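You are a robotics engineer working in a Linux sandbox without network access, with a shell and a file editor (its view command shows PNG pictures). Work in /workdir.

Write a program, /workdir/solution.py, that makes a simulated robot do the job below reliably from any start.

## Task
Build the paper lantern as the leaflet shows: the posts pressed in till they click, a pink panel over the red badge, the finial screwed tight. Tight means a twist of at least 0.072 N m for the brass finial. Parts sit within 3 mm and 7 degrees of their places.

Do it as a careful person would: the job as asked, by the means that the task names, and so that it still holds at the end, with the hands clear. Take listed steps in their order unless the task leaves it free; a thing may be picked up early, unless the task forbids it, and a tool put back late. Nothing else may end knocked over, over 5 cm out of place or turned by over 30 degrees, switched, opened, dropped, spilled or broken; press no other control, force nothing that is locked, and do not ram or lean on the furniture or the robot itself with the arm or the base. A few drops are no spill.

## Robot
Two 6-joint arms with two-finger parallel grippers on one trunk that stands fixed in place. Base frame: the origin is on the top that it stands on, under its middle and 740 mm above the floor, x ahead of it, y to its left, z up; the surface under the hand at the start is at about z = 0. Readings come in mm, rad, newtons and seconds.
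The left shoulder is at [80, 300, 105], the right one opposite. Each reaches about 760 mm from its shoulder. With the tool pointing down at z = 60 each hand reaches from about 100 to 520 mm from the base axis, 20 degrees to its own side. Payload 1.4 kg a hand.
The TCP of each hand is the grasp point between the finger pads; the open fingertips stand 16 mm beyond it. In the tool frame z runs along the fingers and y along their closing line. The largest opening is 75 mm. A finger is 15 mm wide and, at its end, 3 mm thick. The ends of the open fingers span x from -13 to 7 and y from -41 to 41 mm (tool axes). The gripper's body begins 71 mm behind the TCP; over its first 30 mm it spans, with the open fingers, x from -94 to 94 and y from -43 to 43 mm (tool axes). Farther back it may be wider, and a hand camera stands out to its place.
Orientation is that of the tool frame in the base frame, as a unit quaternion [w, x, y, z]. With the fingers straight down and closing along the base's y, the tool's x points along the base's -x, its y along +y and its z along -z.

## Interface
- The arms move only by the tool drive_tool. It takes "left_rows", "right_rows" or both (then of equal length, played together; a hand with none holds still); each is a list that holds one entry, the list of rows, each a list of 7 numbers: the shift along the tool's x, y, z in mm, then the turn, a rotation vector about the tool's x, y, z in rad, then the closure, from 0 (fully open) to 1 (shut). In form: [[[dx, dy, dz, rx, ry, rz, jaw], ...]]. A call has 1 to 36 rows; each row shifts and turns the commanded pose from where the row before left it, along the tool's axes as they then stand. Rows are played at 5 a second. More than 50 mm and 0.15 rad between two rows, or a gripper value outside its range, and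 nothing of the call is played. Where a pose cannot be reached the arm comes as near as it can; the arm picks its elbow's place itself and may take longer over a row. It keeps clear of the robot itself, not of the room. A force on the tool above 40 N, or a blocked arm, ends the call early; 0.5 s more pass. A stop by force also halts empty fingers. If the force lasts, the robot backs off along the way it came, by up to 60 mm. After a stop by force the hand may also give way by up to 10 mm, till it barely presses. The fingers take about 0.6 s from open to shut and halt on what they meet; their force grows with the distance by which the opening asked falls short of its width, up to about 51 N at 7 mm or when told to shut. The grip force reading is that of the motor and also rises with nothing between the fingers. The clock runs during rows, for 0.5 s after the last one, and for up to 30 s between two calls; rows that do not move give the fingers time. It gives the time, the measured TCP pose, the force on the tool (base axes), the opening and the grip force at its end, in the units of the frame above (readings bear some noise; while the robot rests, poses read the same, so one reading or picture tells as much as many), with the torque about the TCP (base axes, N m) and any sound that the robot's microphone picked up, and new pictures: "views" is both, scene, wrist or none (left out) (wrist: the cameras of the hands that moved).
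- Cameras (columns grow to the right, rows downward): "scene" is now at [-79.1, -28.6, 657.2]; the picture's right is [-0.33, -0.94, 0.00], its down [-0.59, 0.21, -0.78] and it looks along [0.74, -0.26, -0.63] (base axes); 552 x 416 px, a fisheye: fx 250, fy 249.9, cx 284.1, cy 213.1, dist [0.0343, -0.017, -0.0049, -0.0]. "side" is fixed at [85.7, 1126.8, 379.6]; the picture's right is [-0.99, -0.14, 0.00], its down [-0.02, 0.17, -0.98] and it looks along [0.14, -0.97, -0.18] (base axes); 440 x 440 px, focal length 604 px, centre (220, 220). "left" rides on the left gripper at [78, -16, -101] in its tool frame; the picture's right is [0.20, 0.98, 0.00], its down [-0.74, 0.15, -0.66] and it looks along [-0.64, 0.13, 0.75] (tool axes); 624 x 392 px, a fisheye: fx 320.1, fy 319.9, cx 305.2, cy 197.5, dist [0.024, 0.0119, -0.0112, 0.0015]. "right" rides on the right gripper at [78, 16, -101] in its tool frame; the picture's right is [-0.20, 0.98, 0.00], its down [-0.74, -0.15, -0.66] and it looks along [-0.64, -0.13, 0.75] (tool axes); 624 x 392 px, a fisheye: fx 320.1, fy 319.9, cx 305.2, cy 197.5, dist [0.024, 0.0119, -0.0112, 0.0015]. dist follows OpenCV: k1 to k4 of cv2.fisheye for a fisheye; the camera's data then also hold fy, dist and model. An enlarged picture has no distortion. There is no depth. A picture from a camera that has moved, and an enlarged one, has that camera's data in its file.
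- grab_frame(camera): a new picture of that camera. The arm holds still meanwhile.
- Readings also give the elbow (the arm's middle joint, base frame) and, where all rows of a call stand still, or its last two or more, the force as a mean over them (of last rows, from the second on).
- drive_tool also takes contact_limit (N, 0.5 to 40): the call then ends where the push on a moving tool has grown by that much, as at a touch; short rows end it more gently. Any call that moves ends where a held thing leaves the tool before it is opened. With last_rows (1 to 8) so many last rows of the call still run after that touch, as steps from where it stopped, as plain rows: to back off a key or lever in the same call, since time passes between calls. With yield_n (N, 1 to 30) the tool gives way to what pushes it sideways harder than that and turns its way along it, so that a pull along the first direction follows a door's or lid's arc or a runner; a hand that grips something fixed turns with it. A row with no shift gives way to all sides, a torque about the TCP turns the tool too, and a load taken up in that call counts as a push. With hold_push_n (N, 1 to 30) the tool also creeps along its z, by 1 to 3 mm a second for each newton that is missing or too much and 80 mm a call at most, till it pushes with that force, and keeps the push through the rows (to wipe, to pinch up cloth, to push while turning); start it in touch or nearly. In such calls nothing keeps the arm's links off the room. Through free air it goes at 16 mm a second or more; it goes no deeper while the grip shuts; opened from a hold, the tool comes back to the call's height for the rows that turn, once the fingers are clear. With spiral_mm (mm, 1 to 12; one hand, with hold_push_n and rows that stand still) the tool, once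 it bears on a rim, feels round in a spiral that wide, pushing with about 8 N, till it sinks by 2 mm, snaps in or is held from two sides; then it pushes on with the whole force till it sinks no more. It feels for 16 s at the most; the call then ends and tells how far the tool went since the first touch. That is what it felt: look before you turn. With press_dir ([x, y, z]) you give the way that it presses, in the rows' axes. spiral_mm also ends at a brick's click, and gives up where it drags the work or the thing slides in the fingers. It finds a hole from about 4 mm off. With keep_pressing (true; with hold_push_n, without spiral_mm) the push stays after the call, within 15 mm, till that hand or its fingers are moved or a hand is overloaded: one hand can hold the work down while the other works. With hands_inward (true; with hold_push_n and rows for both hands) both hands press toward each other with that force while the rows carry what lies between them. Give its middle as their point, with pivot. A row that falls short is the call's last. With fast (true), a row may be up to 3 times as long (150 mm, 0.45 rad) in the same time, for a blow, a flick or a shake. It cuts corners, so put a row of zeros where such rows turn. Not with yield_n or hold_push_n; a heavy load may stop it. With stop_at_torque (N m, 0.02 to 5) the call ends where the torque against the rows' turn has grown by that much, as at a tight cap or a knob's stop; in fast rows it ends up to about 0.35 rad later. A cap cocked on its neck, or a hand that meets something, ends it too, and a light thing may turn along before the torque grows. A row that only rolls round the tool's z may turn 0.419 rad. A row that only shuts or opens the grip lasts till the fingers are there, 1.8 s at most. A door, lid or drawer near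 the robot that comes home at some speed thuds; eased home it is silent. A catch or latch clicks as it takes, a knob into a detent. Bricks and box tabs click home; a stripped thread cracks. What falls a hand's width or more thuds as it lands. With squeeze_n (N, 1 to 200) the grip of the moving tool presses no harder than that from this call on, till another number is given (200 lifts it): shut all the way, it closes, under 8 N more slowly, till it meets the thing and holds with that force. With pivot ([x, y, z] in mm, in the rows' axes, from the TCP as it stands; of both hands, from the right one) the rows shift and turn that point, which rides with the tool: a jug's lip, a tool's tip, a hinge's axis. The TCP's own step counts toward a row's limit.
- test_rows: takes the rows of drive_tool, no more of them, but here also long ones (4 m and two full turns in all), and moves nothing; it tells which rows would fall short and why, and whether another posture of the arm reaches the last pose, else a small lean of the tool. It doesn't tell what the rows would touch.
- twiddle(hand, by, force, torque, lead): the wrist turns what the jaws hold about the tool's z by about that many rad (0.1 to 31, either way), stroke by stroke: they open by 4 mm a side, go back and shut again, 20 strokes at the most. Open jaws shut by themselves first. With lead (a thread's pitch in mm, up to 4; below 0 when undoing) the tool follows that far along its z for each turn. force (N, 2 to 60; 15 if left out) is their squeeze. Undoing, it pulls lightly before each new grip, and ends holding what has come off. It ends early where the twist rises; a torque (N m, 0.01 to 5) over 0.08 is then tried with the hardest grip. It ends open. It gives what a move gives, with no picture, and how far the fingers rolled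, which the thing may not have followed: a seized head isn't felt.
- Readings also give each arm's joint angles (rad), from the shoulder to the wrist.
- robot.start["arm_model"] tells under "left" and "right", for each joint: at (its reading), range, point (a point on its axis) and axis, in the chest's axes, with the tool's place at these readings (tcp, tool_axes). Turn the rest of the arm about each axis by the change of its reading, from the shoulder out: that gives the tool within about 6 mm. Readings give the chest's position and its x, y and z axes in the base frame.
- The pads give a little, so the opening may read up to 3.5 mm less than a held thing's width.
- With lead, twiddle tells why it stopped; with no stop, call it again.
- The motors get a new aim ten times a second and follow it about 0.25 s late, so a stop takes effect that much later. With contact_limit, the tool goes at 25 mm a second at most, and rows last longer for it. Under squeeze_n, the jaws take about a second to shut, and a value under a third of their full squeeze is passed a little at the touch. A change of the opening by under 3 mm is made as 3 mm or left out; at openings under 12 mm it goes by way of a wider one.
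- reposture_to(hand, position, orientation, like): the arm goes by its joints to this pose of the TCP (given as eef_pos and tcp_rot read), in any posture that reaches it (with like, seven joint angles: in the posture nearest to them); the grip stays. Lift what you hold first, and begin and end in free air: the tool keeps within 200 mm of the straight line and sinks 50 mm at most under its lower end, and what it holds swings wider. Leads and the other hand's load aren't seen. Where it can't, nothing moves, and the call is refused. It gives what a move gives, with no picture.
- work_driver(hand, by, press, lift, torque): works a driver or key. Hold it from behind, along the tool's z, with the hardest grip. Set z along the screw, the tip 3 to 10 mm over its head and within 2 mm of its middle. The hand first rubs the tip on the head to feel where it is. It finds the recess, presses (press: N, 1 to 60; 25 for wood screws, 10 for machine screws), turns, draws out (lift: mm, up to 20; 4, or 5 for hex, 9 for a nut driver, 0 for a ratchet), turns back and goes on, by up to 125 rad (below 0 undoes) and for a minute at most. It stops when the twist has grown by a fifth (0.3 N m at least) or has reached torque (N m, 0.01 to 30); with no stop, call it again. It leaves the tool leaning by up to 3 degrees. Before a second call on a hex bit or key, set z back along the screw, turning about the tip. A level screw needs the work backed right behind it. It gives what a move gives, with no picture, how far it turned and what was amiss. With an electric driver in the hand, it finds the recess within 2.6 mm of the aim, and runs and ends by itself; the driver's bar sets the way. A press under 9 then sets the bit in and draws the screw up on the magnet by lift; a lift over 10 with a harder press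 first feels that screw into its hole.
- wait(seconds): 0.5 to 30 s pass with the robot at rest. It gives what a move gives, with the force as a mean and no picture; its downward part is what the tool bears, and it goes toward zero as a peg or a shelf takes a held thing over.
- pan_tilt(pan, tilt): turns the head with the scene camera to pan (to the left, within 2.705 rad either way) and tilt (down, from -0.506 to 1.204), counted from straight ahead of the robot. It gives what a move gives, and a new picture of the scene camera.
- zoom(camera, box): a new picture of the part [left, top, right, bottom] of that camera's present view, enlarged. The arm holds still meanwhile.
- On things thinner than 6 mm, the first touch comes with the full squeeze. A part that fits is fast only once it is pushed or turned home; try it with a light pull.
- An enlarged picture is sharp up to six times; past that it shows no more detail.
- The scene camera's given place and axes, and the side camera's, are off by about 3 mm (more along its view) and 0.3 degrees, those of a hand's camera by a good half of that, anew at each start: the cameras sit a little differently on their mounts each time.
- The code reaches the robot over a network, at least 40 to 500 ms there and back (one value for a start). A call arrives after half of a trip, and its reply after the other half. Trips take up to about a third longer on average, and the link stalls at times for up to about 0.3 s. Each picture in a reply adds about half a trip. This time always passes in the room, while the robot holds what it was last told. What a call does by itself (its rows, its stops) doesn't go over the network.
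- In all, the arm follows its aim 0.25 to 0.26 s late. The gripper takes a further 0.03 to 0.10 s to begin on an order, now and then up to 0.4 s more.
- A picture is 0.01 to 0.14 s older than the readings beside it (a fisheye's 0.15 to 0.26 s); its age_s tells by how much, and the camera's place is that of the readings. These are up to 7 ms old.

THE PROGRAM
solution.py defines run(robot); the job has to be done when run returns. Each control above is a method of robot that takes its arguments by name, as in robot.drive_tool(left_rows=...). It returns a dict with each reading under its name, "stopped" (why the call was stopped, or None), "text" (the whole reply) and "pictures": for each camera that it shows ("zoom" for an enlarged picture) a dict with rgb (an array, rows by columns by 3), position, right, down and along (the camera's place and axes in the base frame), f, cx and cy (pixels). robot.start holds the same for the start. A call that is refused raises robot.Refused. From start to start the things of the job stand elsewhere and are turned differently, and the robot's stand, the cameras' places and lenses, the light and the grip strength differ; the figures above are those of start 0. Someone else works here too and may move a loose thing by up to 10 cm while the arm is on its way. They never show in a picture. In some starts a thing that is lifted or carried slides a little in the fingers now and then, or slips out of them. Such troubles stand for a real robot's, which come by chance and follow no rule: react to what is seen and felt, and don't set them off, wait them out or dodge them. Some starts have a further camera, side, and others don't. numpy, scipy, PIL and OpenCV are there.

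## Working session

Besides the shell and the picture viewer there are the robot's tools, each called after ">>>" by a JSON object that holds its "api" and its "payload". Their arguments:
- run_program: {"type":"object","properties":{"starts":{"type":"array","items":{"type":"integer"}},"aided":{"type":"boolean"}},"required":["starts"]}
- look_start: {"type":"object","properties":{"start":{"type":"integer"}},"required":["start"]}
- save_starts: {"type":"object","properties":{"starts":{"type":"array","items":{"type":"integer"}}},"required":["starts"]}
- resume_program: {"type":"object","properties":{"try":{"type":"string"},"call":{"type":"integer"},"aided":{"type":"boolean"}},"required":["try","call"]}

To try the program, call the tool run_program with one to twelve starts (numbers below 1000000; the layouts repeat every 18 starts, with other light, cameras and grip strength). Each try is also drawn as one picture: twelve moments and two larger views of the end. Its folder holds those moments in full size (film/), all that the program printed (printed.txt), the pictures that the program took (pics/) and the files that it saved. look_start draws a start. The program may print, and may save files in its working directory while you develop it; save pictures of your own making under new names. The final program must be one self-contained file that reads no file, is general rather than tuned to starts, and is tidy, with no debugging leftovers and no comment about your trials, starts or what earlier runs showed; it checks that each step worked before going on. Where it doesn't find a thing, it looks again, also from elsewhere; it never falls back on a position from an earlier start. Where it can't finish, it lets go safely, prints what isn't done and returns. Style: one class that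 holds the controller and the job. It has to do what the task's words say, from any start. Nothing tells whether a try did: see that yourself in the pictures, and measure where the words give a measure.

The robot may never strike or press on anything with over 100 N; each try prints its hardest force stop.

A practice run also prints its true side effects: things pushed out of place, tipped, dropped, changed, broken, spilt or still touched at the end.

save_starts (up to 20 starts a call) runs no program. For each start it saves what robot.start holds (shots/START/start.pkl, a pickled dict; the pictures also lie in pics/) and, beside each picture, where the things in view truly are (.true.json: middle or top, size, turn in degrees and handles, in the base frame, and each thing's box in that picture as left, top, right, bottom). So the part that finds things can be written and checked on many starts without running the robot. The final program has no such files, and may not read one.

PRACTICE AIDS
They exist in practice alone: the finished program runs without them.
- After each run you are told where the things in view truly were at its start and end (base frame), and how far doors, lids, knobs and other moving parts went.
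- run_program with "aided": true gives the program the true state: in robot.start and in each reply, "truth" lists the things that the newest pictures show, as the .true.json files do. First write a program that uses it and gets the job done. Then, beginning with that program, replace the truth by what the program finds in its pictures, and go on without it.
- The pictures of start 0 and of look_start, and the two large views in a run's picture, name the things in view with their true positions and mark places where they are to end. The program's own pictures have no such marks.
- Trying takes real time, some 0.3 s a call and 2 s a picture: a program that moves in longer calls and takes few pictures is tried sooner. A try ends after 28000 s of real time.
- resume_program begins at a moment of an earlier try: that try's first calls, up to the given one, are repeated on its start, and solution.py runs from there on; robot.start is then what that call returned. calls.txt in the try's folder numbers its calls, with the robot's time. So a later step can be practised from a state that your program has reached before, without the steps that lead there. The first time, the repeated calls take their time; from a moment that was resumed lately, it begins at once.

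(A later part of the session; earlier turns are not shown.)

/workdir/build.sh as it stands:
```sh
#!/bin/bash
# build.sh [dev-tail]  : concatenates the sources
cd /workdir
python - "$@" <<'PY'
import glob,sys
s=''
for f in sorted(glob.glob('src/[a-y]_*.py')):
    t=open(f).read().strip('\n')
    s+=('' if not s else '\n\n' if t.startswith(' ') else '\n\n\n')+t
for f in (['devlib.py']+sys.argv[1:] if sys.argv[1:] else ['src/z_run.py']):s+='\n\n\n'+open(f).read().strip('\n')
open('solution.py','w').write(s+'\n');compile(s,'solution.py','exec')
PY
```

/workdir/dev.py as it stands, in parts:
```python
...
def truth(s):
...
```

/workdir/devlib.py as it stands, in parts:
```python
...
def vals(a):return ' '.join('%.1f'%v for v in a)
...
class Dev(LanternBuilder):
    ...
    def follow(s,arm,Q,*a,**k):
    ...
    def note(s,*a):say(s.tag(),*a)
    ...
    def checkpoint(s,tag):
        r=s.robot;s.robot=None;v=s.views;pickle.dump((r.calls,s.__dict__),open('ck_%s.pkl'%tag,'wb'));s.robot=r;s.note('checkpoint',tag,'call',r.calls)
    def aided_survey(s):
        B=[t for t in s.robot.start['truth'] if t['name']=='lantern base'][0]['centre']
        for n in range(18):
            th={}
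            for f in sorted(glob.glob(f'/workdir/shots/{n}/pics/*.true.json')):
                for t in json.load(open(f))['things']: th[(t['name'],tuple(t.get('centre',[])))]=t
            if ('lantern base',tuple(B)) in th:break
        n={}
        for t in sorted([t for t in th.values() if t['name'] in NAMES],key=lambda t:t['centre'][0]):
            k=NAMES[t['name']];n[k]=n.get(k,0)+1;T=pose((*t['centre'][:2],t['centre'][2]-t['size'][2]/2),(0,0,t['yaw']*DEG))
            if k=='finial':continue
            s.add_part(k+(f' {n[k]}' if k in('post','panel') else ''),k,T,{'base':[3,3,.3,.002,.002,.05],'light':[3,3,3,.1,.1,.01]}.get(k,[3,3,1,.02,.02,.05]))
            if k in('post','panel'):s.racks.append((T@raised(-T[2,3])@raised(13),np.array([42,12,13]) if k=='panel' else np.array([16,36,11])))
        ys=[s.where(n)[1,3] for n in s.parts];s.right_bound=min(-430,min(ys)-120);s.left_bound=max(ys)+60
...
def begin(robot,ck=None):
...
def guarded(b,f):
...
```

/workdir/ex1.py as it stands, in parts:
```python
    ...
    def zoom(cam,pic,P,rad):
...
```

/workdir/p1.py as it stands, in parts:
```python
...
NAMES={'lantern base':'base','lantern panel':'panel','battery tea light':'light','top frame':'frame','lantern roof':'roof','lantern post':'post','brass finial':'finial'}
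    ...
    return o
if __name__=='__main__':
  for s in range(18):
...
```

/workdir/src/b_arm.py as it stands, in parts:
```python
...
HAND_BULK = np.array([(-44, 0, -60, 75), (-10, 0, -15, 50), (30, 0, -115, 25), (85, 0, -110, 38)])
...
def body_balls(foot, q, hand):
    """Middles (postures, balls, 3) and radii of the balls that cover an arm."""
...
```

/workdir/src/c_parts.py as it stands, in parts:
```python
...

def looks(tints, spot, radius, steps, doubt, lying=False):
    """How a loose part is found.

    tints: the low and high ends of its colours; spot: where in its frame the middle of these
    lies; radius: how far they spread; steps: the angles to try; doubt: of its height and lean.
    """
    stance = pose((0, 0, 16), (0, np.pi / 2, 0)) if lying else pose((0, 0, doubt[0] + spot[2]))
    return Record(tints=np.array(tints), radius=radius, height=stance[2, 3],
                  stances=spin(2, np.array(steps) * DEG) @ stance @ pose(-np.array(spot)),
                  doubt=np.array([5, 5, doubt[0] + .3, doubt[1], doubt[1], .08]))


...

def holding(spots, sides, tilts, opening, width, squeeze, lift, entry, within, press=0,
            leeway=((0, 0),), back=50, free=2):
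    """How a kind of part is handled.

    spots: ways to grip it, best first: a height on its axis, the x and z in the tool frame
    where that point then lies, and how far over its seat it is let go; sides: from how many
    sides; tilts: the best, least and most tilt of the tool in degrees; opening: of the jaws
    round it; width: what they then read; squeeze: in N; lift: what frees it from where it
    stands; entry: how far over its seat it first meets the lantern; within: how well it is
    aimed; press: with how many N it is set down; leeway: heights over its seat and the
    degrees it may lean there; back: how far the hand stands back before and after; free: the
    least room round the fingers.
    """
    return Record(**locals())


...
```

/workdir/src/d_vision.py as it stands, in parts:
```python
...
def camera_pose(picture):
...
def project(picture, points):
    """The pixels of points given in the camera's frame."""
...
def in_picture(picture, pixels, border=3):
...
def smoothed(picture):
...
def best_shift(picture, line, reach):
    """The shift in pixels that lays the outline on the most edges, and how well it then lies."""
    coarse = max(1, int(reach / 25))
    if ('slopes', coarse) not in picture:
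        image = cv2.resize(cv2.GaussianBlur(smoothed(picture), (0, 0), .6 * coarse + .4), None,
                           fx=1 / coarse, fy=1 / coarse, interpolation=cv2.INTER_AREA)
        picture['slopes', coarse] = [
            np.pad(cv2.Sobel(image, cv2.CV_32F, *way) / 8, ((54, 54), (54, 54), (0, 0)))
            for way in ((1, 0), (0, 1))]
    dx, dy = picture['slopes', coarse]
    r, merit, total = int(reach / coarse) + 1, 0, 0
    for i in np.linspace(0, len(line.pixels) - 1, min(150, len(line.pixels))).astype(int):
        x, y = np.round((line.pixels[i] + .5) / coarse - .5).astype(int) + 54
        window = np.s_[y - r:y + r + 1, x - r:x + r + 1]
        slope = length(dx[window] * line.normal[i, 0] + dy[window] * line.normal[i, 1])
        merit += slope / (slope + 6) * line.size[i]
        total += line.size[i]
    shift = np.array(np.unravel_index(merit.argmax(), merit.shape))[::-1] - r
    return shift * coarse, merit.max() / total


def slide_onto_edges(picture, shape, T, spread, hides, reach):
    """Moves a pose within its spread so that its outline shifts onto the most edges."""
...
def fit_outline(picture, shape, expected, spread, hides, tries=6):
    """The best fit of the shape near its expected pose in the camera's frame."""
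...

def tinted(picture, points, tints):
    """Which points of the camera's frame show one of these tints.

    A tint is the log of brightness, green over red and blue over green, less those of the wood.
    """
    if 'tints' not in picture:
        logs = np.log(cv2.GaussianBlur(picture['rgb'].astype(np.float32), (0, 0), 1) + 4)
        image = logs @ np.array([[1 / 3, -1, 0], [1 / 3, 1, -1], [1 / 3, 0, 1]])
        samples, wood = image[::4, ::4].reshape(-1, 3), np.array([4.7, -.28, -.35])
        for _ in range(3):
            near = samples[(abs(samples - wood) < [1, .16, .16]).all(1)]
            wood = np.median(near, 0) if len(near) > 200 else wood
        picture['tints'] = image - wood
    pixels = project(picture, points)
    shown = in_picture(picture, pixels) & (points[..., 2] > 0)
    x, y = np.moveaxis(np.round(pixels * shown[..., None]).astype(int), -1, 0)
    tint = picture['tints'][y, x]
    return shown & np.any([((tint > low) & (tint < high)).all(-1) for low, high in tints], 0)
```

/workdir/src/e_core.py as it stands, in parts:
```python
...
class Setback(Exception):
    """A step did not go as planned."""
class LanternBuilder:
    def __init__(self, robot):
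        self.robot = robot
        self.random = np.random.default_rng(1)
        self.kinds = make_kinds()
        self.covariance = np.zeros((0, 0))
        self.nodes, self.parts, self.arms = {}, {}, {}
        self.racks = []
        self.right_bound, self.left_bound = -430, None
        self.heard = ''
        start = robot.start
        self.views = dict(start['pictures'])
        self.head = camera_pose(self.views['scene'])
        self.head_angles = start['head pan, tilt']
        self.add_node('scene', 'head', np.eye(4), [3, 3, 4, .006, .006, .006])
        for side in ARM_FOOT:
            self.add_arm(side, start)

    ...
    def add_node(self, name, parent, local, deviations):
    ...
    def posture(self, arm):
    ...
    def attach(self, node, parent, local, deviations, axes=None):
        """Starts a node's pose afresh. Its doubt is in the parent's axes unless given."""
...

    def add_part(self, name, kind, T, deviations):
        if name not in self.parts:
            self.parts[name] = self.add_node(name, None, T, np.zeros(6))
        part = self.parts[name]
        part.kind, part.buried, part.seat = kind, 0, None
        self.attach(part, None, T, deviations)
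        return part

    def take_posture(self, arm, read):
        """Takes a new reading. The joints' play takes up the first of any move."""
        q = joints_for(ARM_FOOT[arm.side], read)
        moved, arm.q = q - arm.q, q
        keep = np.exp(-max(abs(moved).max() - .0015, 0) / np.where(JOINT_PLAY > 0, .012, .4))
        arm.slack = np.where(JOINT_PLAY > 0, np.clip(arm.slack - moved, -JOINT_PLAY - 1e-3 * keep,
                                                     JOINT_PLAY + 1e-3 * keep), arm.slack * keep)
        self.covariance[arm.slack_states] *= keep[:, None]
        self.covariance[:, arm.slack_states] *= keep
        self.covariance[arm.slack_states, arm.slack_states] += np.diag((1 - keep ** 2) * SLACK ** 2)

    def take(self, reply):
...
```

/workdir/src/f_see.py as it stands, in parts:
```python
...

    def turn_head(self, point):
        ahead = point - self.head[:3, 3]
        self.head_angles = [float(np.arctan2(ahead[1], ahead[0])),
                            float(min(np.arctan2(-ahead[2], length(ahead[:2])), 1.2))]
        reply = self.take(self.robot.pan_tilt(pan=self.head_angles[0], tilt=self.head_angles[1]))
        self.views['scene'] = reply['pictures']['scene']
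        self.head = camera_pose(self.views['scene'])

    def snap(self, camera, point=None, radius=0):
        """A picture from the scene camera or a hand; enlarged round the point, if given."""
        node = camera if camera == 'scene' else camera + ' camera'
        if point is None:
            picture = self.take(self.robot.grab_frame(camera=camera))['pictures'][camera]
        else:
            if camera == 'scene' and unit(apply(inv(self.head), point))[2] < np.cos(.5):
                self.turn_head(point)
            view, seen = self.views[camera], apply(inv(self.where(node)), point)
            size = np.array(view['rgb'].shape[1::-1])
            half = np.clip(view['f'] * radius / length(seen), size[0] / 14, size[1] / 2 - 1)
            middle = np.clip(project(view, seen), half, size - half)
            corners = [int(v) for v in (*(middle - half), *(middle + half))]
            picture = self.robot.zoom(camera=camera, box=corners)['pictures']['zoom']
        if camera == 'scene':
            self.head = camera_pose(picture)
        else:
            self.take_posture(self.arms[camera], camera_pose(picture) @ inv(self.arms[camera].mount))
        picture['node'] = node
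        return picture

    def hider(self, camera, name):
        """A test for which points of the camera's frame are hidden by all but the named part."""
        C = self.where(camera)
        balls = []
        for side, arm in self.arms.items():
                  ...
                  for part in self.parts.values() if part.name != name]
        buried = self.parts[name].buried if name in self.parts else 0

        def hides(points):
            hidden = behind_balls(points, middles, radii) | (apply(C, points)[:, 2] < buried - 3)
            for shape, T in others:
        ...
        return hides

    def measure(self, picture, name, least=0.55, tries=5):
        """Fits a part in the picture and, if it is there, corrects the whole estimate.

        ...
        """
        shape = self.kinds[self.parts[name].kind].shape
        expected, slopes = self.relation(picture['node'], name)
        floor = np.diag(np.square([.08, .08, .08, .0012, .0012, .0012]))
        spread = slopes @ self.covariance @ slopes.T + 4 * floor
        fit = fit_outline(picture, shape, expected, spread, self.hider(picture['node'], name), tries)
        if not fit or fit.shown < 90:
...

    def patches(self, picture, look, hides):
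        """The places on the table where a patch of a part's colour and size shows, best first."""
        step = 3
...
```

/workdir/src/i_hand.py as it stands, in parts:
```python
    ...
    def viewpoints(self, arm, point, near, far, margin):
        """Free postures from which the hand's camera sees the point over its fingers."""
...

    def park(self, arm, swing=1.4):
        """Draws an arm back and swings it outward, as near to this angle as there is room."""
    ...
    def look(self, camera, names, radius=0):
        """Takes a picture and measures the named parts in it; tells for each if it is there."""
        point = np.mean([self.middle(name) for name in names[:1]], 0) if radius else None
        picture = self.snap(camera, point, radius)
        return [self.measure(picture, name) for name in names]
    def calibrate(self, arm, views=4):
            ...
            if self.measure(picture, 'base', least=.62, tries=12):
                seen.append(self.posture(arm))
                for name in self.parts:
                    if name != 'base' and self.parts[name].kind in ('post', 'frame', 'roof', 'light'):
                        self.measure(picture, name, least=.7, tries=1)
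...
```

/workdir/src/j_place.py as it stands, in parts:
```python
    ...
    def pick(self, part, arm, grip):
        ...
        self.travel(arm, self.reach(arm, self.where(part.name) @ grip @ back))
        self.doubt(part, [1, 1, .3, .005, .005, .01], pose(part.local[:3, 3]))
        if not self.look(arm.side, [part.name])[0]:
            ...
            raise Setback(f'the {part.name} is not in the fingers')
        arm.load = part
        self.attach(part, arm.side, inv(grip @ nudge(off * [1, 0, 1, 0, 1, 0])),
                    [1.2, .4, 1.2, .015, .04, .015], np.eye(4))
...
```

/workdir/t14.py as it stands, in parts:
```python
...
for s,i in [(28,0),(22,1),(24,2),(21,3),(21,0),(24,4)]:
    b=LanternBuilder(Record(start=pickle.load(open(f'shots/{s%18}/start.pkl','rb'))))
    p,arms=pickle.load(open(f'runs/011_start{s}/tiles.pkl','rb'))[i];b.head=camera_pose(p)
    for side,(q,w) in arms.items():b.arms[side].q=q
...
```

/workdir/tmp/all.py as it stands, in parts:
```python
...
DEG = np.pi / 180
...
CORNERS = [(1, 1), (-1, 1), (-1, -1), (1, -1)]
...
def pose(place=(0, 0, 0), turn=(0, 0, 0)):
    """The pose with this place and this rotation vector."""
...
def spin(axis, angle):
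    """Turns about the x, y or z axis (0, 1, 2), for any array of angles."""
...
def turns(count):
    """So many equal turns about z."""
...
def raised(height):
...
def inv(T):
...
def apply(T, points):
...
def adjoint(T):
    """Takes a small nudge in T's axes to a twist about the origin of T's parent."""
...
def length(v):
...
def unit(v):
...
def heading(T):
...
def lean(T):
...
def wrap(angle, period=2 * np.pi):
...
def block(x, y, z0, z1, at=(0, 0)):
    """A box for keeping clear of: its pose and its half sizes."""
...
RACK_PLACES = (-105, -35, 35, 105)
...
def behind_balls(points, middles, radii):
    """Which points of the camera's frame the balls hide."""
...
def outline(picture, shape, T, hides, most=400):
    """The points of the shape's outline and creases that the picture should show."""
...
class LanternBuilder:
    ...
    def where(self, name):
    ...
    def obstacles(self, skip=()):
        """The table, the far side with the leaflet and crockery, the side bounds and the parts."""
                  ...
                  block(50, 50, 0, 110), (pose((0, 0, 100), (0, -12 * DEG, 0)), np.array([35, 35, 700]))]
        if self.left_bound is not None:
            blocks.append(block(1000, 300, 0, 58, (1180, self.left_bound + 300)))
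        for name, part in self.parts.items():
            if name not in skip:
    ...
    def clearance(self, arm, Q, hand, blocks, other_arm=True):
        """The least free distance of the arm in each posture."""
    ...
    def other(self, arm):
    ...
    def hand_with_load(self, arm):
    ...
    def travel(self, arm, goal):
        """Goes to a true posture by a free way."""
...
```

View /workdir/tmp/a.png

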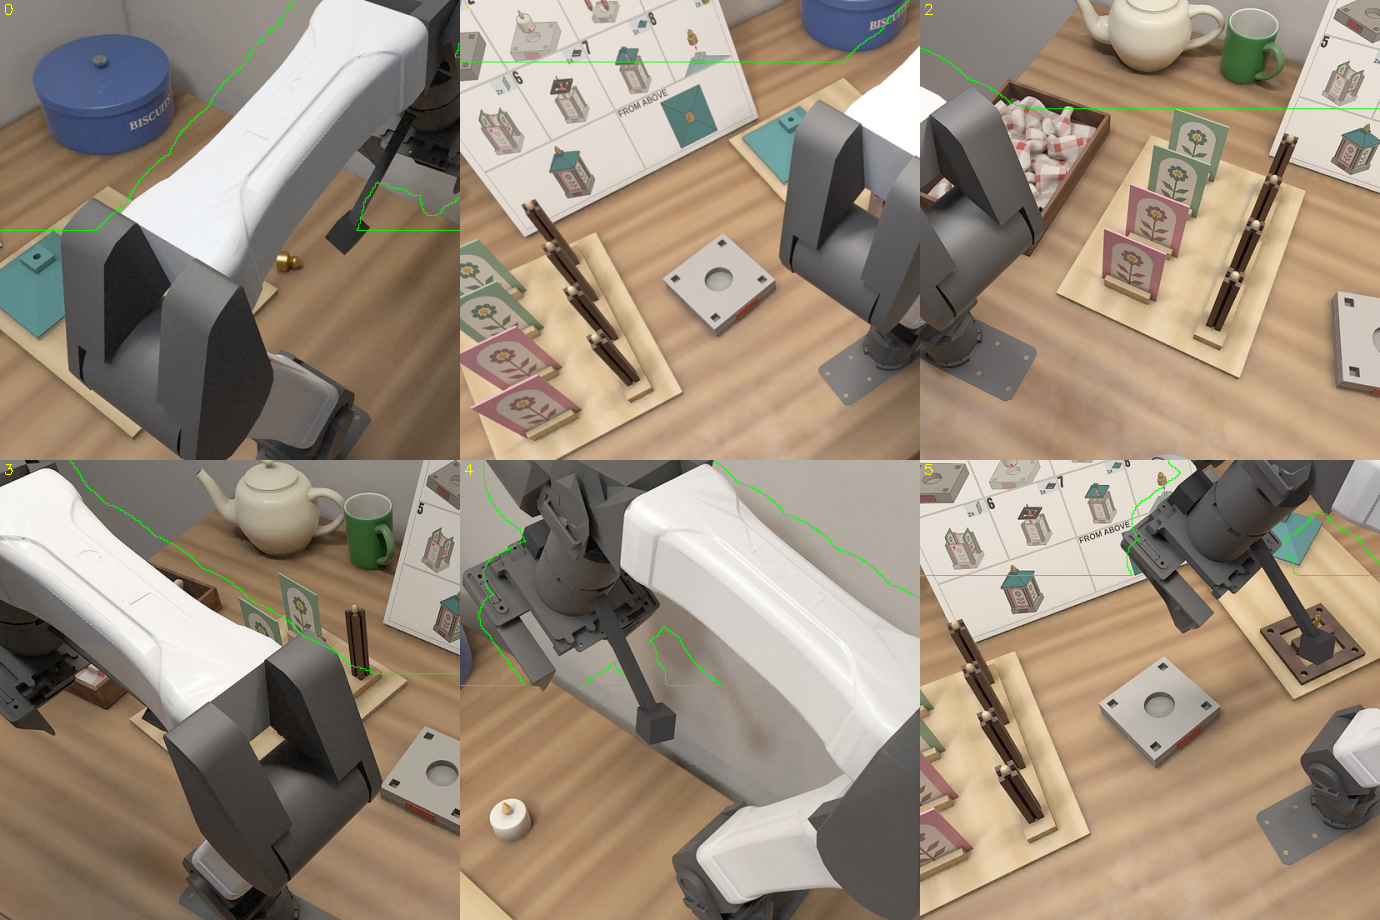

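```bash
cd /workdir; export OMP_NUM_THREADS=1 OPENBLAS_NUM_THREADS=1; python - <<'EOF'
s=open('/workdir/src/d_vision.py').read()
s=s[:s.index("def tinted(")]+'''def tints_of(picture):
    """The log of brightness, green over red and blue over green, less those of the table's wood."""
    if 'tints' not in picture:
        logs = np.log(cv2.GaussianBlur(picture['rgb'].astype(np.float32), (0, 0), 1) + 4)
        image = logs @ np.array([[1 / 3, -1, 0], [1 / 3, 1, -1], [1 / 3, 0, 1]])
        samples, wood = image[::4, ::4].reshape(-1, 3), np.array([4.7, -.28, -.35])
        for _ in range(3):
            near = samples[(abs(samples - wood) < [1, .16, .16]).all(1)]
            wood = np.median(near, 0) if len(near) > 200 else wood
        picture['tints'] = (image - wood).astype(np.float32)
    return picture['tints']


def tinted(picture, pixels, tints):
    """Which of the pixels lie between the low and the high end of one of the tints."""
    shown = in_picture(picture, pixels)
    x, y = np.moveaxis(np.round(pixels * shown[..., None]).astype(int), -1, 0)
    tint = tints_of(picture)[y, x]
    return shown & np.any([((tint > low) & (tint < high)).all(-1) for low, high in tints], 0)


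def suited(picture, kind):
    """The picture in which to fit a part: brass shows by its colour, not its gleam and shadow."""
    if kind != 'finial':
        return picture
    if 'brass' not in picture:
        image = np.dstack([np.clip(tints_of(picture)[..., 2], -.5, .1) * 100,
                           np.minimum(smoothed(picture)[..., 2], 170) * .2, 0 * smoothed(picture)[..., 0]])
        picture['brass'] = {**picture, 'smooth': image, 'slopes': {}}
    return picture['brass']
'''
s=s.replace("    if ('slopes', coarse) not in picture:","    slopes = picture.setdefault('slopes', {})\n    if coarse not in slopes:").replace("picture['slopes', coarse]","slopes[coarse]")
open('/workdir/src/d_vision.py','w').write(s)
s=open('/workdir/src/c_parts.py').read()
a=s.index("def looks(");b=s.index("def holding(")
s=s[:a]+'''def looks(tints, radius, spot, stances, high, lean):
    """How a loose part is found.

    tints: the low and high ends of its colours; radius: how far these spread round a spot of
    its frame; stances: the height of that spot, a lean and headings in degrees; high and
    lean: how far it may be off these.
    """
    poses = [raised(z) @ spin(2, angle * DEG) @ spin(1, tip * DEG) @ pose(-np.array(spot))
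             for z, tip, angles in stances for angle in angles]
    return Record(tints=tints, radius=radius, height=stances[0][0], stances=np.array(poses),
                  doubt=np.array([5, 5, high, lean, lean, .08]))


GREY = [(-.3, .12, .15), (1.3, .36, .42)]
PINK = [(-1, -.6, .14), (.5, -.1, .6)]
GREEN = [(-1, .27, -.12), (.5, .58, .17)]
RED = [(-1.6, -1.4, -.2), (.6, -.2, .7)]
BROWN = [(-1.8, -.2, .1), (-.15, .16, .34)]
TEAL = [(-1.2, .58, .15), (.7, 1.2, .55)]
BRASS = [(-2.2, -.4, -1.8), (1, .3, -.24)]
LOOKS = {
    'base': looks([GREY], 50, (0, 0, 24), [(24, 0, range(0, 90, 6))], .3, .003),
    'kit': looks([PINK, GREEN], 110, (0, 112, 80), [(80, 0, range(0, 360, 4))], .3, .003),
    'frame': looks([BROWN], 50, (0, 0, 8), [(13, 0, range(0, 180, 6))], 4, .04),
    'roof': looks([TEAL], 50, (0, 0, 20), [(25, 0, range(0, 90, 6))], 4, .03),
    'light': looks([GREY], 17, (0, 0, 20), [(24, 0, [0]), (25, 17, range(0, 360, 45))], 4, .1),
    'finial': looks([BRASS], 12, (0, 0, 11), [(16, 90, range(0, 360, 15)), (15, 0, [0])], 4, .08),
}


'''+s[b:]
open('/workdir/src/c_parts.py','w').write(s)
s=open('/workdir/src/f_see.py').read()
s=s.replace("""        shape = self.kinds[self.parts[name].kind].shape
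        expected""","""        kind = self.parts[name].kind
        expected""").replace("fit = fit_outline(picture, shape, expected, spread, self.hider(picture['node'], name), tries)","fit = fit_outline(suited(picture, kind), self.kinds[kind].shape, expected, spread,\n                          self.hider(picture['node'], name), tries)")
s=s[:s.index("    def patches")]
open('/workdir/src/f_see.py','w').write(s)
EOF
cat > src/k_find.py <<'EOF'
    # ------------------------------------------------------------ finding the parts

    def patches(self, picture, look, hides):
        """The places on the table where a patch of a part's colour and size shows, best first."""
        step = 3
        grid = np.stack(np.meshgrid(np.arange(0, 600., step), np.arange(-800, 750., step),
                                    look.height), -1)[:, :, 0]
        points = apply(inv(self.where(picture['node'])), grid)
        mask = tinted(picture, project(picture, points), look.tints) & (points[..., 2] > 0)
        mask[mask] = ~hides(points[mask])
        near, wide = (cv2.GaussianBlur(mask.astype(np.float32), (0, 0), look.radius * k / step)
                      for k in (.6, 1.4))
        merit = near - .7 * wide
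        peaks = (merit == cv2.dilate(merit, np.ones((15, 15)))) & (merit > .05) & (grid[..., 0] < 535)
        return grid[peaks][np.argsort(-merit[peaks])] * [1, 1, 0]

    def fit_loose(self, picture, kind, place):
        """The best fit of a loose part near this place; its merit counts edges and colour."""
        look, shape = LOOKS[kind], self.kinds[kind].shape
        C, hides = self.where(picture['node']), self.hider(picture['node'], kind)
        view, trials = suited(picture, kind), []
        for stance in look.stances:
            T = inv(C) @ pose(place) @ stance
            axes = adjoint(inv(stance) @ pose(stance[:3, 3]))
            reach = picture['f'] * (6 + .7 * look.radius) / length(T[:3, 3])
            T, merit = slide_onto_edges(view, shape, T, axes[:, :2] @ axes[:, :2].T, hides, reach)
            trials.append((merit, T, axes @ np.diag(look.doubt ** 2) @ axes.T))
        trials.sort(key=lambda trial: -trial[0])
        fits = [fit_outline(view, shape, T, spread, hides, 1) for _, T, spread in trials[:5]]
        fits = [fit for fit in fits if fit and fit.shown > 50]
        for fit in fits:
            rim, outward = fit.line.pixels[fit.line.rim], fit.line.normal[fit.line.rim]
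            inside, outside = (tinted(picture, rim + way * outward, look.tints) for way in (-4, 4))
            fit.colour = (inside.sum() - outside.sum()) / max(len(rim), 1)
            fit.merit += .4 * min(fit.colour, .6) if kind != 'kit' else .15
            fit.T = C @ fit.T
        return max(fits, key=lambda fit: fit.merit, default=None)
EOF
cat > t12.py <<'EOF'
exec(open('p1.py').read().split("if __name__")[0])
for s in map(int,sys.argv[1:]):
    b=LanternBuilder(Record(start=pickle.load(open(f'shots/{s%18}/start.pkl','rb'))));th=truth(s%18);R={k:[[],[]] for k in LOOKS};t0=time.time()
    for i,(p,arms) in enumerate(pickle.load(open(f'runs/011_start{s}/tiles.pkl','rb'))):
        b.head=camera_pose(p)
        for side,(q,w) in arms.items():b.arms[side].q=q
        for k in LOOKS:
            for pl in b.patches(p,LOOKS[k],b.hider('scene',k))[:3]:
                f=b.fit_loose(p,k,pl)
                if not f:continue
                tt=[t for t in th if NAMES.get(t['name'])==(k if k!='kit' else 'post')];c=np.array([t['centre'] for t in tt]).mean(0)
                m=apply(f.T,b.kinds[k].shape.middle if k!='kit' else (0,0,77));e=length(m-c)
                ex={'light':'(%d/%d)'%(lean(f.T)/DEG,tt[0]['tilt']),'finial':'(%d)'%(wrap(np.arctan2(f.T[1,2],f.T[0,2])-tt[0]['yaw']*DEG)/DEG)}.get(k,'')
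                if e<15:R[k][0].append('%.2f%s'%(f.merit,ex))
                elif f.merit>.6:R[k][1].append('%.2f/%d'%(f.merit,e))
    print(s,'%.0fs'%(time.time()-t0),'; '.join(k+' '+' '.join(v[0])+(' BAD '+' '.join(v[1]) if v[1] else '') for k,v in R.items()))
EOF
python t12.py 18 19 21 22 23 > tmp/o1 & python t12.py 24 26 27 28 33 > tmp/o2; wait; cat tmp/o1 tmp/o2
```

```text
18 23s base 1.12 1.09 1.13 BAD 0.65/85; kit 0.99 1.05 1.05; frame 1.09 1.12; roof 0.85 1.03 1.00 BAD 1.00/15; light 0.92(1/0) BAD 0.66/699; finial 
19 19s base 1.06 1.10 1.07 BAD 0.68/515; kit 0.89; frame 1.14 1.12 BAD 0.60/783; roof 1.06 1.06 0.90 0.90; light 0.91(17/24) 0.96(15/24) BAD 0.76/331; finial 0.99(-1)
21 22s base 1.09 1.07; kit  BAD 0.61/71; frame 0.96 1.00 0.97; roof 1.15 1.12 BAD 1.04/18; light 0.99(0/0) 0.99(0/0) 1.02(0/0) 0.88(0/0) BAD 0.64/607; finial 0.91(-3) 0.91(-2)
22 25s base 1.11 1.12 0.97 1.11; kit 0.97 1.04 0.96; frame 0.70 0.97; roof 0.93 BAD 0.86/20; light  BAD 0.61/699; finial 0.97(-1) BAD 0.68/129
23 21s base 1.05 1.08; kit  BAD 0.65/73; frame 1.02 1.07 0.99; roof 1.07 1.05 1.05; light 1.01(18/21) 1.05(18/21); finial 0.90(41) 0.86(27) 0.87(41)
24 22s base 1.10 0.95 1.10 0.96; kit 1.02; frame 1.09 1.09 1.05; roof 1.18 1.14 1.03 1.02; light 0.87(21/25) BAD 0.62/871; finial 0.89(-69)
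26 21s base 1.13 0.97 BAD 0.60/352; kit ; frame 0.92 0.93 0.94; roof 0.96 1.13 1.12; light 0.93(0/0) 0.98(0/0) 0.93(0/0) 0.99(0/0) BAD 0.62/589; finial 1.02(2) 1.03(1) BAD 0.61/582
27 23s base 1.04 0.95 BAD 0.65/385; kit ; frame 1.13 1.16 1.14; roof 0.93 0.95 1.08; light 0.93(0/0) 0.96(0/0) BAD 0.62/502; finial 0.95(-4) 0.88(-5) 0.95(-5) 0.92(-5)
28 20s base 1.13 1.15 1.14 BAD 0.65/345 0.76/345; kit 0.88; frame 1.05 1.03; roof 1.01 0.93 BAD 0.78/29 0.79/21; light 0.98(15/14) 1.02(15/14) BAD 0.78/133 0.60/753; finial 1.01(0)
33 20s base 1.11 1.17 1.11 BAD 0.81/764; kit 0.95 BAD 0.76/71; frame 1.00 1.02 BAD 0.85/863; roof 0.81 1.03; light 0.92(16/16); finial 0.84(-12) 0.96(1) 0.94(1) 0.92(1) BAD 0.61/285
```

```bash
cd /workdir; export OMP_NUM_THREADS=1 OPENBLAS_NUM_THREADS=1; cat >> src/k_find.py <<'EOF'

    def confirm(self, picture, kind, place):
        """Fits a loose part near this place, closely; if it is there, it joins the estimate."""
        fit = self.fit_loose(picture, kind, place)
        if not fit or fit.merit < .7:
            return False
        shape = self.kinds[kind].shape
        if picture['node'] == 'scene':
            middle = apply(fit.T, shape.middle)
            picture = self.snap('scene', middle, 1.15 * length(shape.half) + 35)
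            fit = self.fit_loose(picture, kind, place if kind == 'kit' else middle * [1, 1, 0])
        if not fit or fit.merit < .84 or fit.share < .6:
            return False
        T, look = fit.T, LOOKS[kind]
        if kind == 'base' and 'base' in self.nodes:
            T = T @ spin(2, np.round((heading(self.where('base')) - heading(T)) / (np.pi / 2)) * np.pi / 2)
        self.add_part(kind, kind, T, np.r_[8, 8, look.doubt[2:]])
        if not self.measure(picture, kind) or (kind == 'kit' and not self.unpack_kit(picture)):
            self.parts.pop(kind, None)
            return False
        if kind == 'base':
            self.read_badge(picture)
        self.right_bound = min(self.right_bound, T[1, 3] - 120)
        return True

    def unpack_kit(self, picture):
        """Takes the posts and panels of their board as parts, if the panels' colours show."""
        kit, C = self.where('kit'), self.where(picture['node'])
        sorts = []
        for x in RACK_PLACES:
            rim = apply(inv(C) @ kit, [(x + 2, 112 + y, z) for y in (-32, 32) for z in range(92, 114, 3)])
            pink, green = (tinted(picture, project(picture, rim), [tint]).sum() for tint in (PINK, GREEN))
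            sorts.append('pink panel' if pink > green else 'green panel' if green > pink else None)
        if not sorts.count('pink panel') == sorts.count('green panel') == 2:
            return False
        del self.parts['kit']
        self.left_bound = kit[1, 3] + 200
        self.racks = [(kit @ T, half) for T, half in
                      [block(150, 120, 0, 8, (0, 72)), block(142, 14, 0, 24)]
                      + [block(11, 34, 0, 27, (x, 112)) for x in RACK_PLACES]]
        for k, (x, sort) in enumerate(zip(RACK_PLACES, sorts), 1):
            post = self.add_part(f'post {k}', 'post', pose((x, 0, 12)), [.7, .7, .5, .01, .01, .02], 'kit')
            post.buried = 26
            panel = self.add_part(f'{sort} {k}', 'panel', pose((x, 112, 8), (0, 0, -np.pi / 2)),
                                  [.8, 1.5, .5, .01, .04, .02], 'kit')
            panel.buried, panel.sort = 29, sort
        return True

    def read_badge(self, picture):
        """Turns the base's frame so that its badge is on the -y side, once the badge shows."""
        if self.badge_seen:
            return
        base = self.parts['base']
        spots = [(x, -56.5, z) for x in range(-15, 16, 5) for z in (12, 15, 18)]
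        for turn in turns(4):
            T = inv(self.where(picture['node'])) @ base.local @ turn
            facing = inv(T)[1, 3] < -80
            if facing and tinted(picture, project(picture, apply(T, spots)), [RED]).mean() > .4:
                A = adjoint(inv(turn))
                base.local, self.badge_seen = base.local @ turn, True
                self.covariance[base.states] = A @ self.covariance[base.states]
                self.covariance[:, base.states] = self.covariance[:, base.states] @ A.T
                return

    def search_pictures(self, pictures, kinds):
        """Looks for the kinds in the pictures. Returns the missing ones and doubtful places."""
        missing, doubtful = [], []
        for kind in kinds:
            found = sorted(((merit, k, place) for k, picture in enumerate(pictures)
                            for merit, place in self.patches(self.recall(picture), kind)),
                           key=lambda patch: -patch[0])
            if not any(self.confirm(self.recall(pictures[k]), kind, place) for _, k, place in found[:5]):
                missing.append(kind)
                doubtful += [(place, LOOKS[kind].radius + 50) for _, _, place in found[:1]]
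        return missing, doubtful

    def find(self, kinds, near=None):
        """Looks for loose parts over the table, round after round with the arms elsewhere."""
        table = np.array([(x, y, 20.) for x in range(70, 520, 30) for y in range(-690, 620, 30)])
        worth = np.ones(len(table)) if near is None else .02 + (length(table - near) < 150)
        for round_ in range(7):
            if self.left_bound is not None:
                worth *= table[:, 1] < self.left_bound
            for arm in self.arms.values():
                self.park(arm, table, worth)
            shown = ~self.hider('scene', None)(apply(inv(self.where('scene')), table))
            pictures = []
            for y in (-500, -180, 150, 450):
                tile = shown & (abs(table[:, 1] - y) < 180)
                if worth[tile].sum() > .1 * worth[shown].sum():
                    pictures.append(self.snap('scene', np.array([290., y, 30]), 270))
                    worth[tile] *= .15
            kinds, doubtful = self.search_pictures(pictures, kinds)
            if kinds and round_ > 1 and 'base' in self.parts:
                spot = table[np.argmax(worth + worth.max() * self.random.uniform(0, .3, len(worth)))]
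                worth[length(table - spot) < 120] *= .15
                kinds = self.search_pictures(self.peer_at(spot), kinds)[0]
            if not kinds:
                return
            worth /= worth.mean()
            for place, radius in doubtful:
                worth += 3 * (length(table - place) < radius)
        raise Setback('cannot find the ' + ', the '.join(kinds))

    def peer_at(self, point):
        """Pictures of a place from the hand that is nearer to it."""
        arm = self.arms['left' if point[1] > 0 else 'right']
        Q = self.viewpoints(arm, point, 200, 400, 50)
        if arm.load or not len(Q):
            return []
        arm.jaw = 0
        self.travel(arm, Q[length(Q - self.posture(arm)).argmin()])
        return [self.snap(arm.side)]

    def survey(self):
        """Lifts the hands over whatever may stand on the table, and finds the parts."""
        self.racks = [block(200, 2000, 0, 142, (350, 0))]
        for arm in self.arms.values():
            self.follow(arm, self.posture(arm) - np.linspace(0, .3, 5)[1:, None] * [0, 1, 0, 0, 0, 0], 0)
        self.find(list(LOOKS))
EOF
python - <<'EOF'
s=open('/workdir/src/k_find.py').read()
s=s.replace("def patches(self, picture, look, hides):","def patches(self, picture, kind):").replace('''shows, best first."""
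        step = 3''','''shows, with a merit."""
        step, look, hides = 3, LOOKS[kind], self.hider(picture['node'], kind)''')
s=s.replace("        return grid[peaks][np.argsort(-merit[peaks])] * [1, 1, 0]","""        if self.left_bound is not None:
            peaks &= grid[..., 1] < self.left_bound
        return zip(merit[peaks], grid[peaks] * [1, 1, 0])""")
s=s.replace("            fit.colour = (inside.sum() - outside.sum()) / max(len(rim), 1)\n            fit.merit += .4 * min(fit.colour, .6) if kind != 'kit' else .15\n","""            colour = (inside.sum() - outside.sum()) / max(len(rim), 1)
            fit.merit += .4 * min(colour, .6) if kind != 'kit' else .15
""")
s=s.replace("            fit.T = C @ fit.T\n","            fit.share = fit.line.size.sum() / outline(view, shape, fit.T, lambda points: np.zeros(len(points), bool)).size.sum()\n            fit.T = C @ fit.T\n")
open('/workdir/src/k_find.py','w').write(s)
s=open('/workdir/src/f_see.py').read()
s=s.replace("""        if camera == 'scene':
            self.head = camera_pose(picture)
        else:
            self.take_posture(self.arms[camera], camera_pose(picture) @ inv(self.arms[camera].mount))
        picture['node'] = node
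        return picture
""","""        if camera != 'scene':
            self.take_posture(self.arms[camera], camera_pose(picture) @ inv(self.arms[camera].mount))
        picture['node'] = node
        return self.recall(picture)

    def recall(self, picture):
        \"\"\"Takes the head to be turned as it was for this picture.\"\"\"
        if picture['node'] == 'scene':
            self.head = camera_pose(picture)
        return picture
""")
a=s.index("    def turn_head");b=s.index("        if camera != 'scene':")
s=s[:a]+'''    def turn_head(self, point):
        ahead = point - self.head[:3, 3]
        reply = self.robot.pan_tilt(pan=float(np.arctan2(ahead[1], ahead[0])),
                                    tilt=float(min(np.arctan2(-ahead[2], length(ahead[:2])), 1.2)))
        self.wide_view = self.take(reply)['pictures']['scene']

    def snap(self, camera, point=None, radius=0):
        """A picture from a hand, or from the head and then enlarged round a point."""
        if camera == 'scene':
            if unit(apply(inv(camera_pose(self.wide_view)), point))[2] < np.cos(.5):
                self.turn_head(point)
            seen = apply(inv(camera_pose(self.wide_view)), point)
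            size = np.array(self.wide_view['rgb'].shape[1::-1])
            half = np.clip(self.wide_view['f'] * radius / length(seen), size[0] / 14, size[1] / 2 - 1)
            middle = np.clip(project(self.wide_view, seen), half, size - half)
            corners = [int(v) for v in (*(middle - half), *(middle + half))]
            picture = self.robot.zoom(camera=camera, box=corners)['pictures']['zoom']
            picture['node'] = 'scene'
        else:
            picture = self.take(self.robot.grab_frame(camera=camera))['pictures'][camera]
            picture['node'] = camera + ' camera'
            self.take_posture(self.arms[camera], camera_pose(picture) @ inv(self.arms[camera].mount))
        return self.recall(picture)
'''+s[s.index("\n    def recall"):]
s=s.replace("buried - 3)","buried - 1)").replace("if name in self.parts else 0","if name in self.parts else -20")
open('/workdir/src/f_see.py','w').write(s)
s=open('/workdir/src/e_core.py').read()
s=s.replace("""        self.views = dict(start['pictures'])
        self.head = camera_pose(self.views['scene'])
        self.head_angles = start['head pan, tilt']
""","""        self.wide_view = start['pictures']['scene']
        self.head = camera_pose(self.wide_view)
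""").replace("        self.heard = ''\n","        self.badge_seen, self.heard = False, ''\n")
a=s.index("    def add_part");b=s.index("    def take_posture")
s=s[:a]+'''    def add_part(self, name, kind, local, deviations, parent=None):
        part = self.nodes.get(name) or self.add_node(name, parent, local, np.zeros(6))
        part.kind, part.sort, part.buried, part.seat = kind, kind, -20, None
        self.parts[name] = part
        self.attach(part, parent, local, deviations)
        return part

'''+s[b:]
open('/workdir/src/e_core.py','w').write(s)
s=open('/workdir/src/i_hand.py').read()
a=s.index("    def park");b=s.index("    def look")
s=s[:a]+'''    def park(self, arm, points, worth=1., berth=0):
        """Puts an arm where it hides the least of these points from the head, and keeps off them."""
        outward = 1 if arm.side == 'left' else -1
        Q = np.array([self.posture(arm)] + [
            (outward * swing, *rest, 0, 0) for swing in np.arange(-.9, 1.6, .15)
            for rest in ((-.6, 1.9, 1.2), (-.2, 1.6, 1.3), (.15, 1.2, 1.3))])
        free = self.clearance(arm, Q, self.hand_with_load(arm), self.obstacles())
        middles, radii = body_balls(arm.foot.local, Q, HAND_BULK)
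        eye, worth = self.head[:3, 3], worth * np.ones(len(points))
        cost = np.array([behind_balls(points - eye, balls - eye, radii + 25) @ worth
                         for balls in middles]) / worth.sum() * 100
        cost += 5 * np.maximum(25 - free, 0) + 1.5 * length(Q - Q[0]) + 3 * (np.arange(len(Q)) > 0)
        if berth:
            nearest = (length(middles[:, 2:, None] - points) - radii[2:, None]).min((1, 2))
            cost += .5 * np.maximum(berth - nearest, 0)
        if cost.argmin():
            self.travel(arm, Q[cost.argmin()])

    def make_way(self, arm, *names):
        """Parks the other arm clear of this one's work between the named parts."""
        places = np.array([self.middle(name) for name in names])
        path = np.linspace(places[0], places[-1], 5)
        self.park(self.other(arm), np.concatenate([path + (60 * a, 60 * b, z) for a, b in CORNERS
                                                   for z in (0, 150)]), berth=200)

'''+s[b:]
s=s.replace("""        point = np.mean([self.middle(name) for name in names[:1]], 0) if radius else None
        picture = self.snap(camera, point, radius)""","""        picture = self.snap(camera, self.middle(names[0]), radius)""")
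s=s.replace("                seen.append(self.posture(arm))\n","                seen.append(self.posture(arm))\n                self.read_badge(picture)\n")
open('/workdir/src/i_hand.py','w').write(s)
s=open('/workdir/src/j_place.py').read()
s=s.replace("        arm.load = part\n","        arm.load, part.buried = part, -20\n").replace("pose(part.local[:3, 3]))","pose(part.local[:3, 3]))")
open('/workdir/src/j_place.py','w').write(s)
s=open('/workdir/devlib.py').read()
s=s.replace("v=s.views;","")
a=s.index("    def aided_survey");b=s.index("_fo=")
s=s[:a]+'''    def fit_loose(s,picture,kind,place):
        f=super().fit_loose(picture,kind,place)
        s.note('   loose',kind,picture['node'],'f%d'%picture['f'],vals(place),f and 'merit %.2f score %.2f share %.2f at %s lean %.0f'%(f.merit,f.score,f.share,vals(f.T[:3,3]),lean(f.T)/DEG));return f
'''+s[b:]
open('/workdir/devlib.py','w').write(s)
EOF
cat > ex6.py <<'EOF'
def job(b):
    b.survey()
    print('; '.join('%s %s %.0f/%.0f'%(n,' '.join('%.0f'%v for v in b.middle(n)),(heading(b.where(n)) if n!='finial' else np.arctan2(*b.where(n)[1::-1,2]))/DEG,lean(b.where(n))/DEG) for n in b.parts if n[-1] not in '234'),[n for n in b.parts if 'panel' in n],b.badge_seen)
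def run(robot):guarded(begin(robot),job)
EOF
./build.sh ex6.py
```

```text
(no output)
```

>>> {"api": "run_program", "payload": {"starts": [24,23,35]}}

```text
start 24: the program ran to its end; ended at 3 s after 2 calls; force stops 0; side effects: none; picture: runs/012_start24/film.png
truly, at the start (base frame, mm): lantern base middle [272.0, -164.0, 13.0], turned -75.0 degrees; lantern panel middle [213.0, 137.0, 63.0], turned -91.0 degrees; lantern panel middle [353.0, 135.0, 63.0], turned -91.0 degrees; lantern panel middle [283.0, 136.0, 63.0], turned -91.0 degrees; lantern panel middle [423.0, 134.0, 63.0], turned -91.0 degrees; battery tea light middle [194.0, -542.0, 29.0], turned -82.0 degrees; top frame middle [272.0, -405.0, 39.0], turned -90.0 degrees; lantern roof middle [492.0, -490.0, 34.0], turned 126.0 degrees; lantern post middle [210.0, 25.0, 77.0], turned -91.0 degrees; lantern post middle [280.0, 24.0, 77.0], turned -91.0 degrees; lantern post middle [350.0, 23.0, 77.0], turned -91.0 degrees; lantern post middle [420.0, 22.0, 77.0], turned -91.0 degrees; brass finial middle [287.0, -567.0, 20.0], turned 85.0 degrees; tea towel middle [326.0, 367.0, 21.0], its own corners [[207.0, 438.0, 7.0], [207.0, 282.0, 19.0], [443.0, 296.0, 7.0], [443.0, 437.0, 7.0]], 32% lying open; linen tray middle [325.0, 365.0, 20.0], turned -90.0 degrees; roof board middle [355.0, -450.0, 4.0], turned -90.0 degrees
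truly, at the end (base frame, mm): lantern base middle [272.0, -164.0, 13.0], turned -75.0 degrees; lantern panel middle [213.0, 137.0, 63.0], turned -91.0 degrees; lantern panel middle [353.0, 135.0, 63.0], turned -91.0 degrees; lantern panel middle [283.0, 136.0, 63.0], turned -91.0 degrees; lantern panel middle [423.0, 134.0, 63.0], turned -91.0 degrees; battery tea light middle [194.0, -542.0, 29.0], turned -82.0 degrees; top frame middle [272.0, -405.0, 39.0], turned -90.0 degrees; lantern roof middle [492.0, -490.0, 34.0], turned 126.0 degrees; lantern post middle [210.0, 25.0, 77.0], turned -91.0 degrees; lantern post middle [280.0, 24.0, 77.0], turned -91.0 degrees; lantern post middle [350.0, 23.0, 77.0], turned -91.0 degrees; lantern post middle [420.0, 22.0, 77.0], turned -91.0 degrees; brass finial middle [287.0, -567.0, 20.0], turned 85.0 degrees; tea towel middle [326.0, 367.0, 21.0], its own corners [[207.0, 438.0, 7.0], [207.0, 282.0, 19.0], [443.0, 296.0, 7.0], [443.0, 437.0, 7.0]], 32% lying open; linen tray middle [325.0, 365.0, 20.0], turned -90.0 degrees; roof board middle [355.0, -450.0, 4.0], turned -90.0 degrees
 park
    self.travel(arm, Q[cost.argmin()])
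    ~~~~~~~~~~~^^^^^^^^^^^^^^^^^^^^^^^
  File "solution.py", line 994, in travel
    last, stops = self.posture(arm), self.find_way(arm, goal)
                                     ~~~~~~~~~~~~~^^^^^^^^^^^
  File "solution.py", line 954, in find_way
    raise Setback(f'no free way for the {arm.side} arm')
<run_path>.Setback: no free way for the left arm

calls 2 pics 0 clock 3.2 real 2

start 23: the program ran to its end; ended at 55 s after 38 calls; force stops 0; side effects: none; picture: runs/012_start23/film.png
truly, at the start (base frame, mm): lantern base middle [317.0, 249.0, 13.0], turned -88.0 degrees; lantern panel middle [240.0, 504.0, 63.0], turned -89.0 degrees; lantern panel middle [380.0, 507.0, 63.0], turned -89.0 degrees; lantern panel middle [310.0, 506.0, 63.0], turned -89.0 degrees; lantern panel middle [450.0, 508.0, 63.0], turned -89.0 degrees; battery tea light middle [461.0, -183.0, 28.0], turned -59.0 degrees; top frame middle [170.0, -24.0, 36.0], turned -93.0 degrees; lantern roof middle [346.0, 1.0, 34.0], turned 157.0 degrees; lantern post middle [241.0, 392.0, 77.0], turned -89.0 degrees; lantern post middle [311.0, 393.0, 77.0], turned -89.0 degrees; lantern post middle [381.0, 395.0, 77.0], turned -89.0 degrees; lantern post middle [451.0, 396.0, 77.0], turned -89.0 degrees; brass finial middle [492.0, -121.0, 20.0], turned -132.0 degrees; tea towel middle [326.0, 767.0, 21.0], its own corners [[207.0, 838.0, 7.0], [207.0, 682.0, 19.0], [443.0, 696.0, 7.0], [443.0, 837.0, 7.0]], 32% lying open; linen tray middle [325.0, 765.0, 20.0], turned -90.0 degrees; lid middle [630.0, -290.0, 88.0], turned -86.0 degrees
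truly, at the end (base frame, mm): lantern base middle [317.0, 249.0, 13.0], turned -88.0 degrees; lantern panel middle [240.0, 504.0, 63.0], turned -89.0 degrees; lantern panel middle [380.0, 507.0, 63.0], turned -89.0 degrees; lantern panel middle [310.0, 506.0, 63.0], turned -89.0 degrees; lantern panel middle [450.0, 508.0, 63.0], turned -89.0 degrees; battery tea light middle [461.0, -183.0, 28.0], turned -59.0 degrees; top frame middle [170.0, -24.0, 36.0], turned -93.0 degrees; lantern roof middle [346.0, 1.0, 34.0], turned 157.0 degrees; lantern post middle [241.0, 392.0, 77.0], turned -89.0 degrees; lantern post middle [311.0, 393.0, 77.0], turned -89.0 degrees; lantern post middle [381.0, 395.0, 77.0], turned -89.0 degrees; lantern post middle [451.0, 396.0, 77.0], turned -89.0 degrees; brass finial middle [492.0, -121.0, 20.0], turned -132.0 degrees; lid middle [630.0, -290.0, 88.0], turned -86.0 degrees; tea towel middle [326.0, 767.0, 21.0], its own corners [[207.0, 838.0, 7.0], [207.0, 682.0, 19.0], [443.0, 696.0, 7.0], [443.0, 837.0, 7.0]], 32% lying open; linen tray middle [325.0, 765.0, 20.0], turned -90.0 degrees
base 318 251 13 -88/0; post 1 242 395 76 1/0; pink panel 1 240 507 63 -89/0; frame 171 -22 37 87/5; roof 348 3 32 67/0; light 465 -182 26 -90/21; finial 497 -121 16 -89/87 ['pink panel 1', 'pink panel 2', 'green panel 3', 'green panel 4'] True
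calls 38 pics 36 clock 52.5 real 77

start 35: the program ran to its end; ended at 3 s after 2 calls; force stops 0; side effects: none; picture: runs/012_start35/film.png
truly, at the start (base frame, mm): lantern base middle [269.0, -60.0, 13.0], turned -128.0 degrees; lantern panel middle [231.0, 204.0, 63.0], turned -90.0 degrees; lantern panel middle [371.0, 203.0, 63.0], turned -90.0 degrees; lantern panel middle [301.0, 203.0, 63.0], turned -90.0 degrees; lantern panel middle [441.0, 203.0, 63.0], turned -90.0 degrees; battery tea light middle [402.0, -486.0, 28.0], turned -16.0 degrees; top frame middle [246.0, -298.0, 39.0], turned -17.0 degrees; lantern roof middle [416.0, -371.0, 34.0], turned -175.0 degrees; lantern post middle [229.0, 92.0, 77.0], turned -90.0 degrees; lantern post middle [299.0, 91.0, 77.0], turned -90.0 degrees; lantern post middle [369.0, 91.0, 77.0], turned -90.0 degrees; lantern post middle [439.0, 91.0, 77.0], turned -90.0 degrees; brass finial middle [204.0, -425.0, 14.0], turned -156.0 degrees; roof board middle [355.0, -350.0, 4.0], turned -90.0 degrees; post board middle [334.0, 163.0, 13.0], turned -90.0 degrees; tea towel middle [326.0, 467.0, 21.0], its own corners [[207.0, 538.0, 7.0], [207.0, 382.0, 19.0], [443.0, 396.0, 7.0], [443.0, 537.0, 7.0]], 32% lying open
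truly, at the end (base frame, mm): lantern base middle [269.0, -60.0, 13.0], turned -128.0 degrees; lantern panel middle [231.0, 204.0, 63.0], turned -90.0 degrees; lantern panel middle [371.0, 203.0, 63.0], turned -90.0 degrees; lantern panel middle [301.0, 203.0, 63.0], turned -90.0 degrees; lantern panel middle [441.0, 203.0, 63.0], turned -90.0 degrees; battery tea light middle [402.0, -486.0, 28.0], turned -16.0 degrees; top frame middle [246.0, -298.0, 39.0], turned -17.0 degrees; lantern roof middle [416.0, -371.0, 34.0], turned -175.0 degrees; lantern post middle [229.0, 92.0, 77.0], turned -90.0 degrees; lantern post middle [299.0, 91.0, 77.0], turned -90.0 degrees; lantern post middle [369.0, 91.0, 77.0], turned -90.0 degrees; lantern post middle [439.0, 91.0, 77.0], turned -90.0 degrees; brass finial middle [204.0, -425.0, 14.0], turned -156.0 degrees; roof board middle [355.0, -350.0, 4.0], turned -90.0 degrees; post board middle [334.0, 163.0, 13.0], turned -90.0 degrees; tea towel middle [326.0, 467.0, 21.0], its own corners [[207.0, 538.0, 7.0], [207.0, 382.0, 19.0], [443.0, 396.0, 7.0], [443.0, 537.0, 7.0]], 32% lying open
 park
    self.travel(arm, Q[cost.argmin()])
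    ~~~~~~~~~~~^^^^^^^^^^^^^^^^^^^^^^^
  File "solution.py", line 994, in travel
    last, stops = self.posture(arm), self.find_way(arm, goal)
                                     ~~~~~~~~~~~~~^^^^^^^^^^^
  File "solution.py", line 954, in find_way
    raise Setback(f'no free way for the {arm.side} arm')
<run_path>.Setback: no free way for the left arm

calls 2 pics 0 clock 3.3 real 3
```

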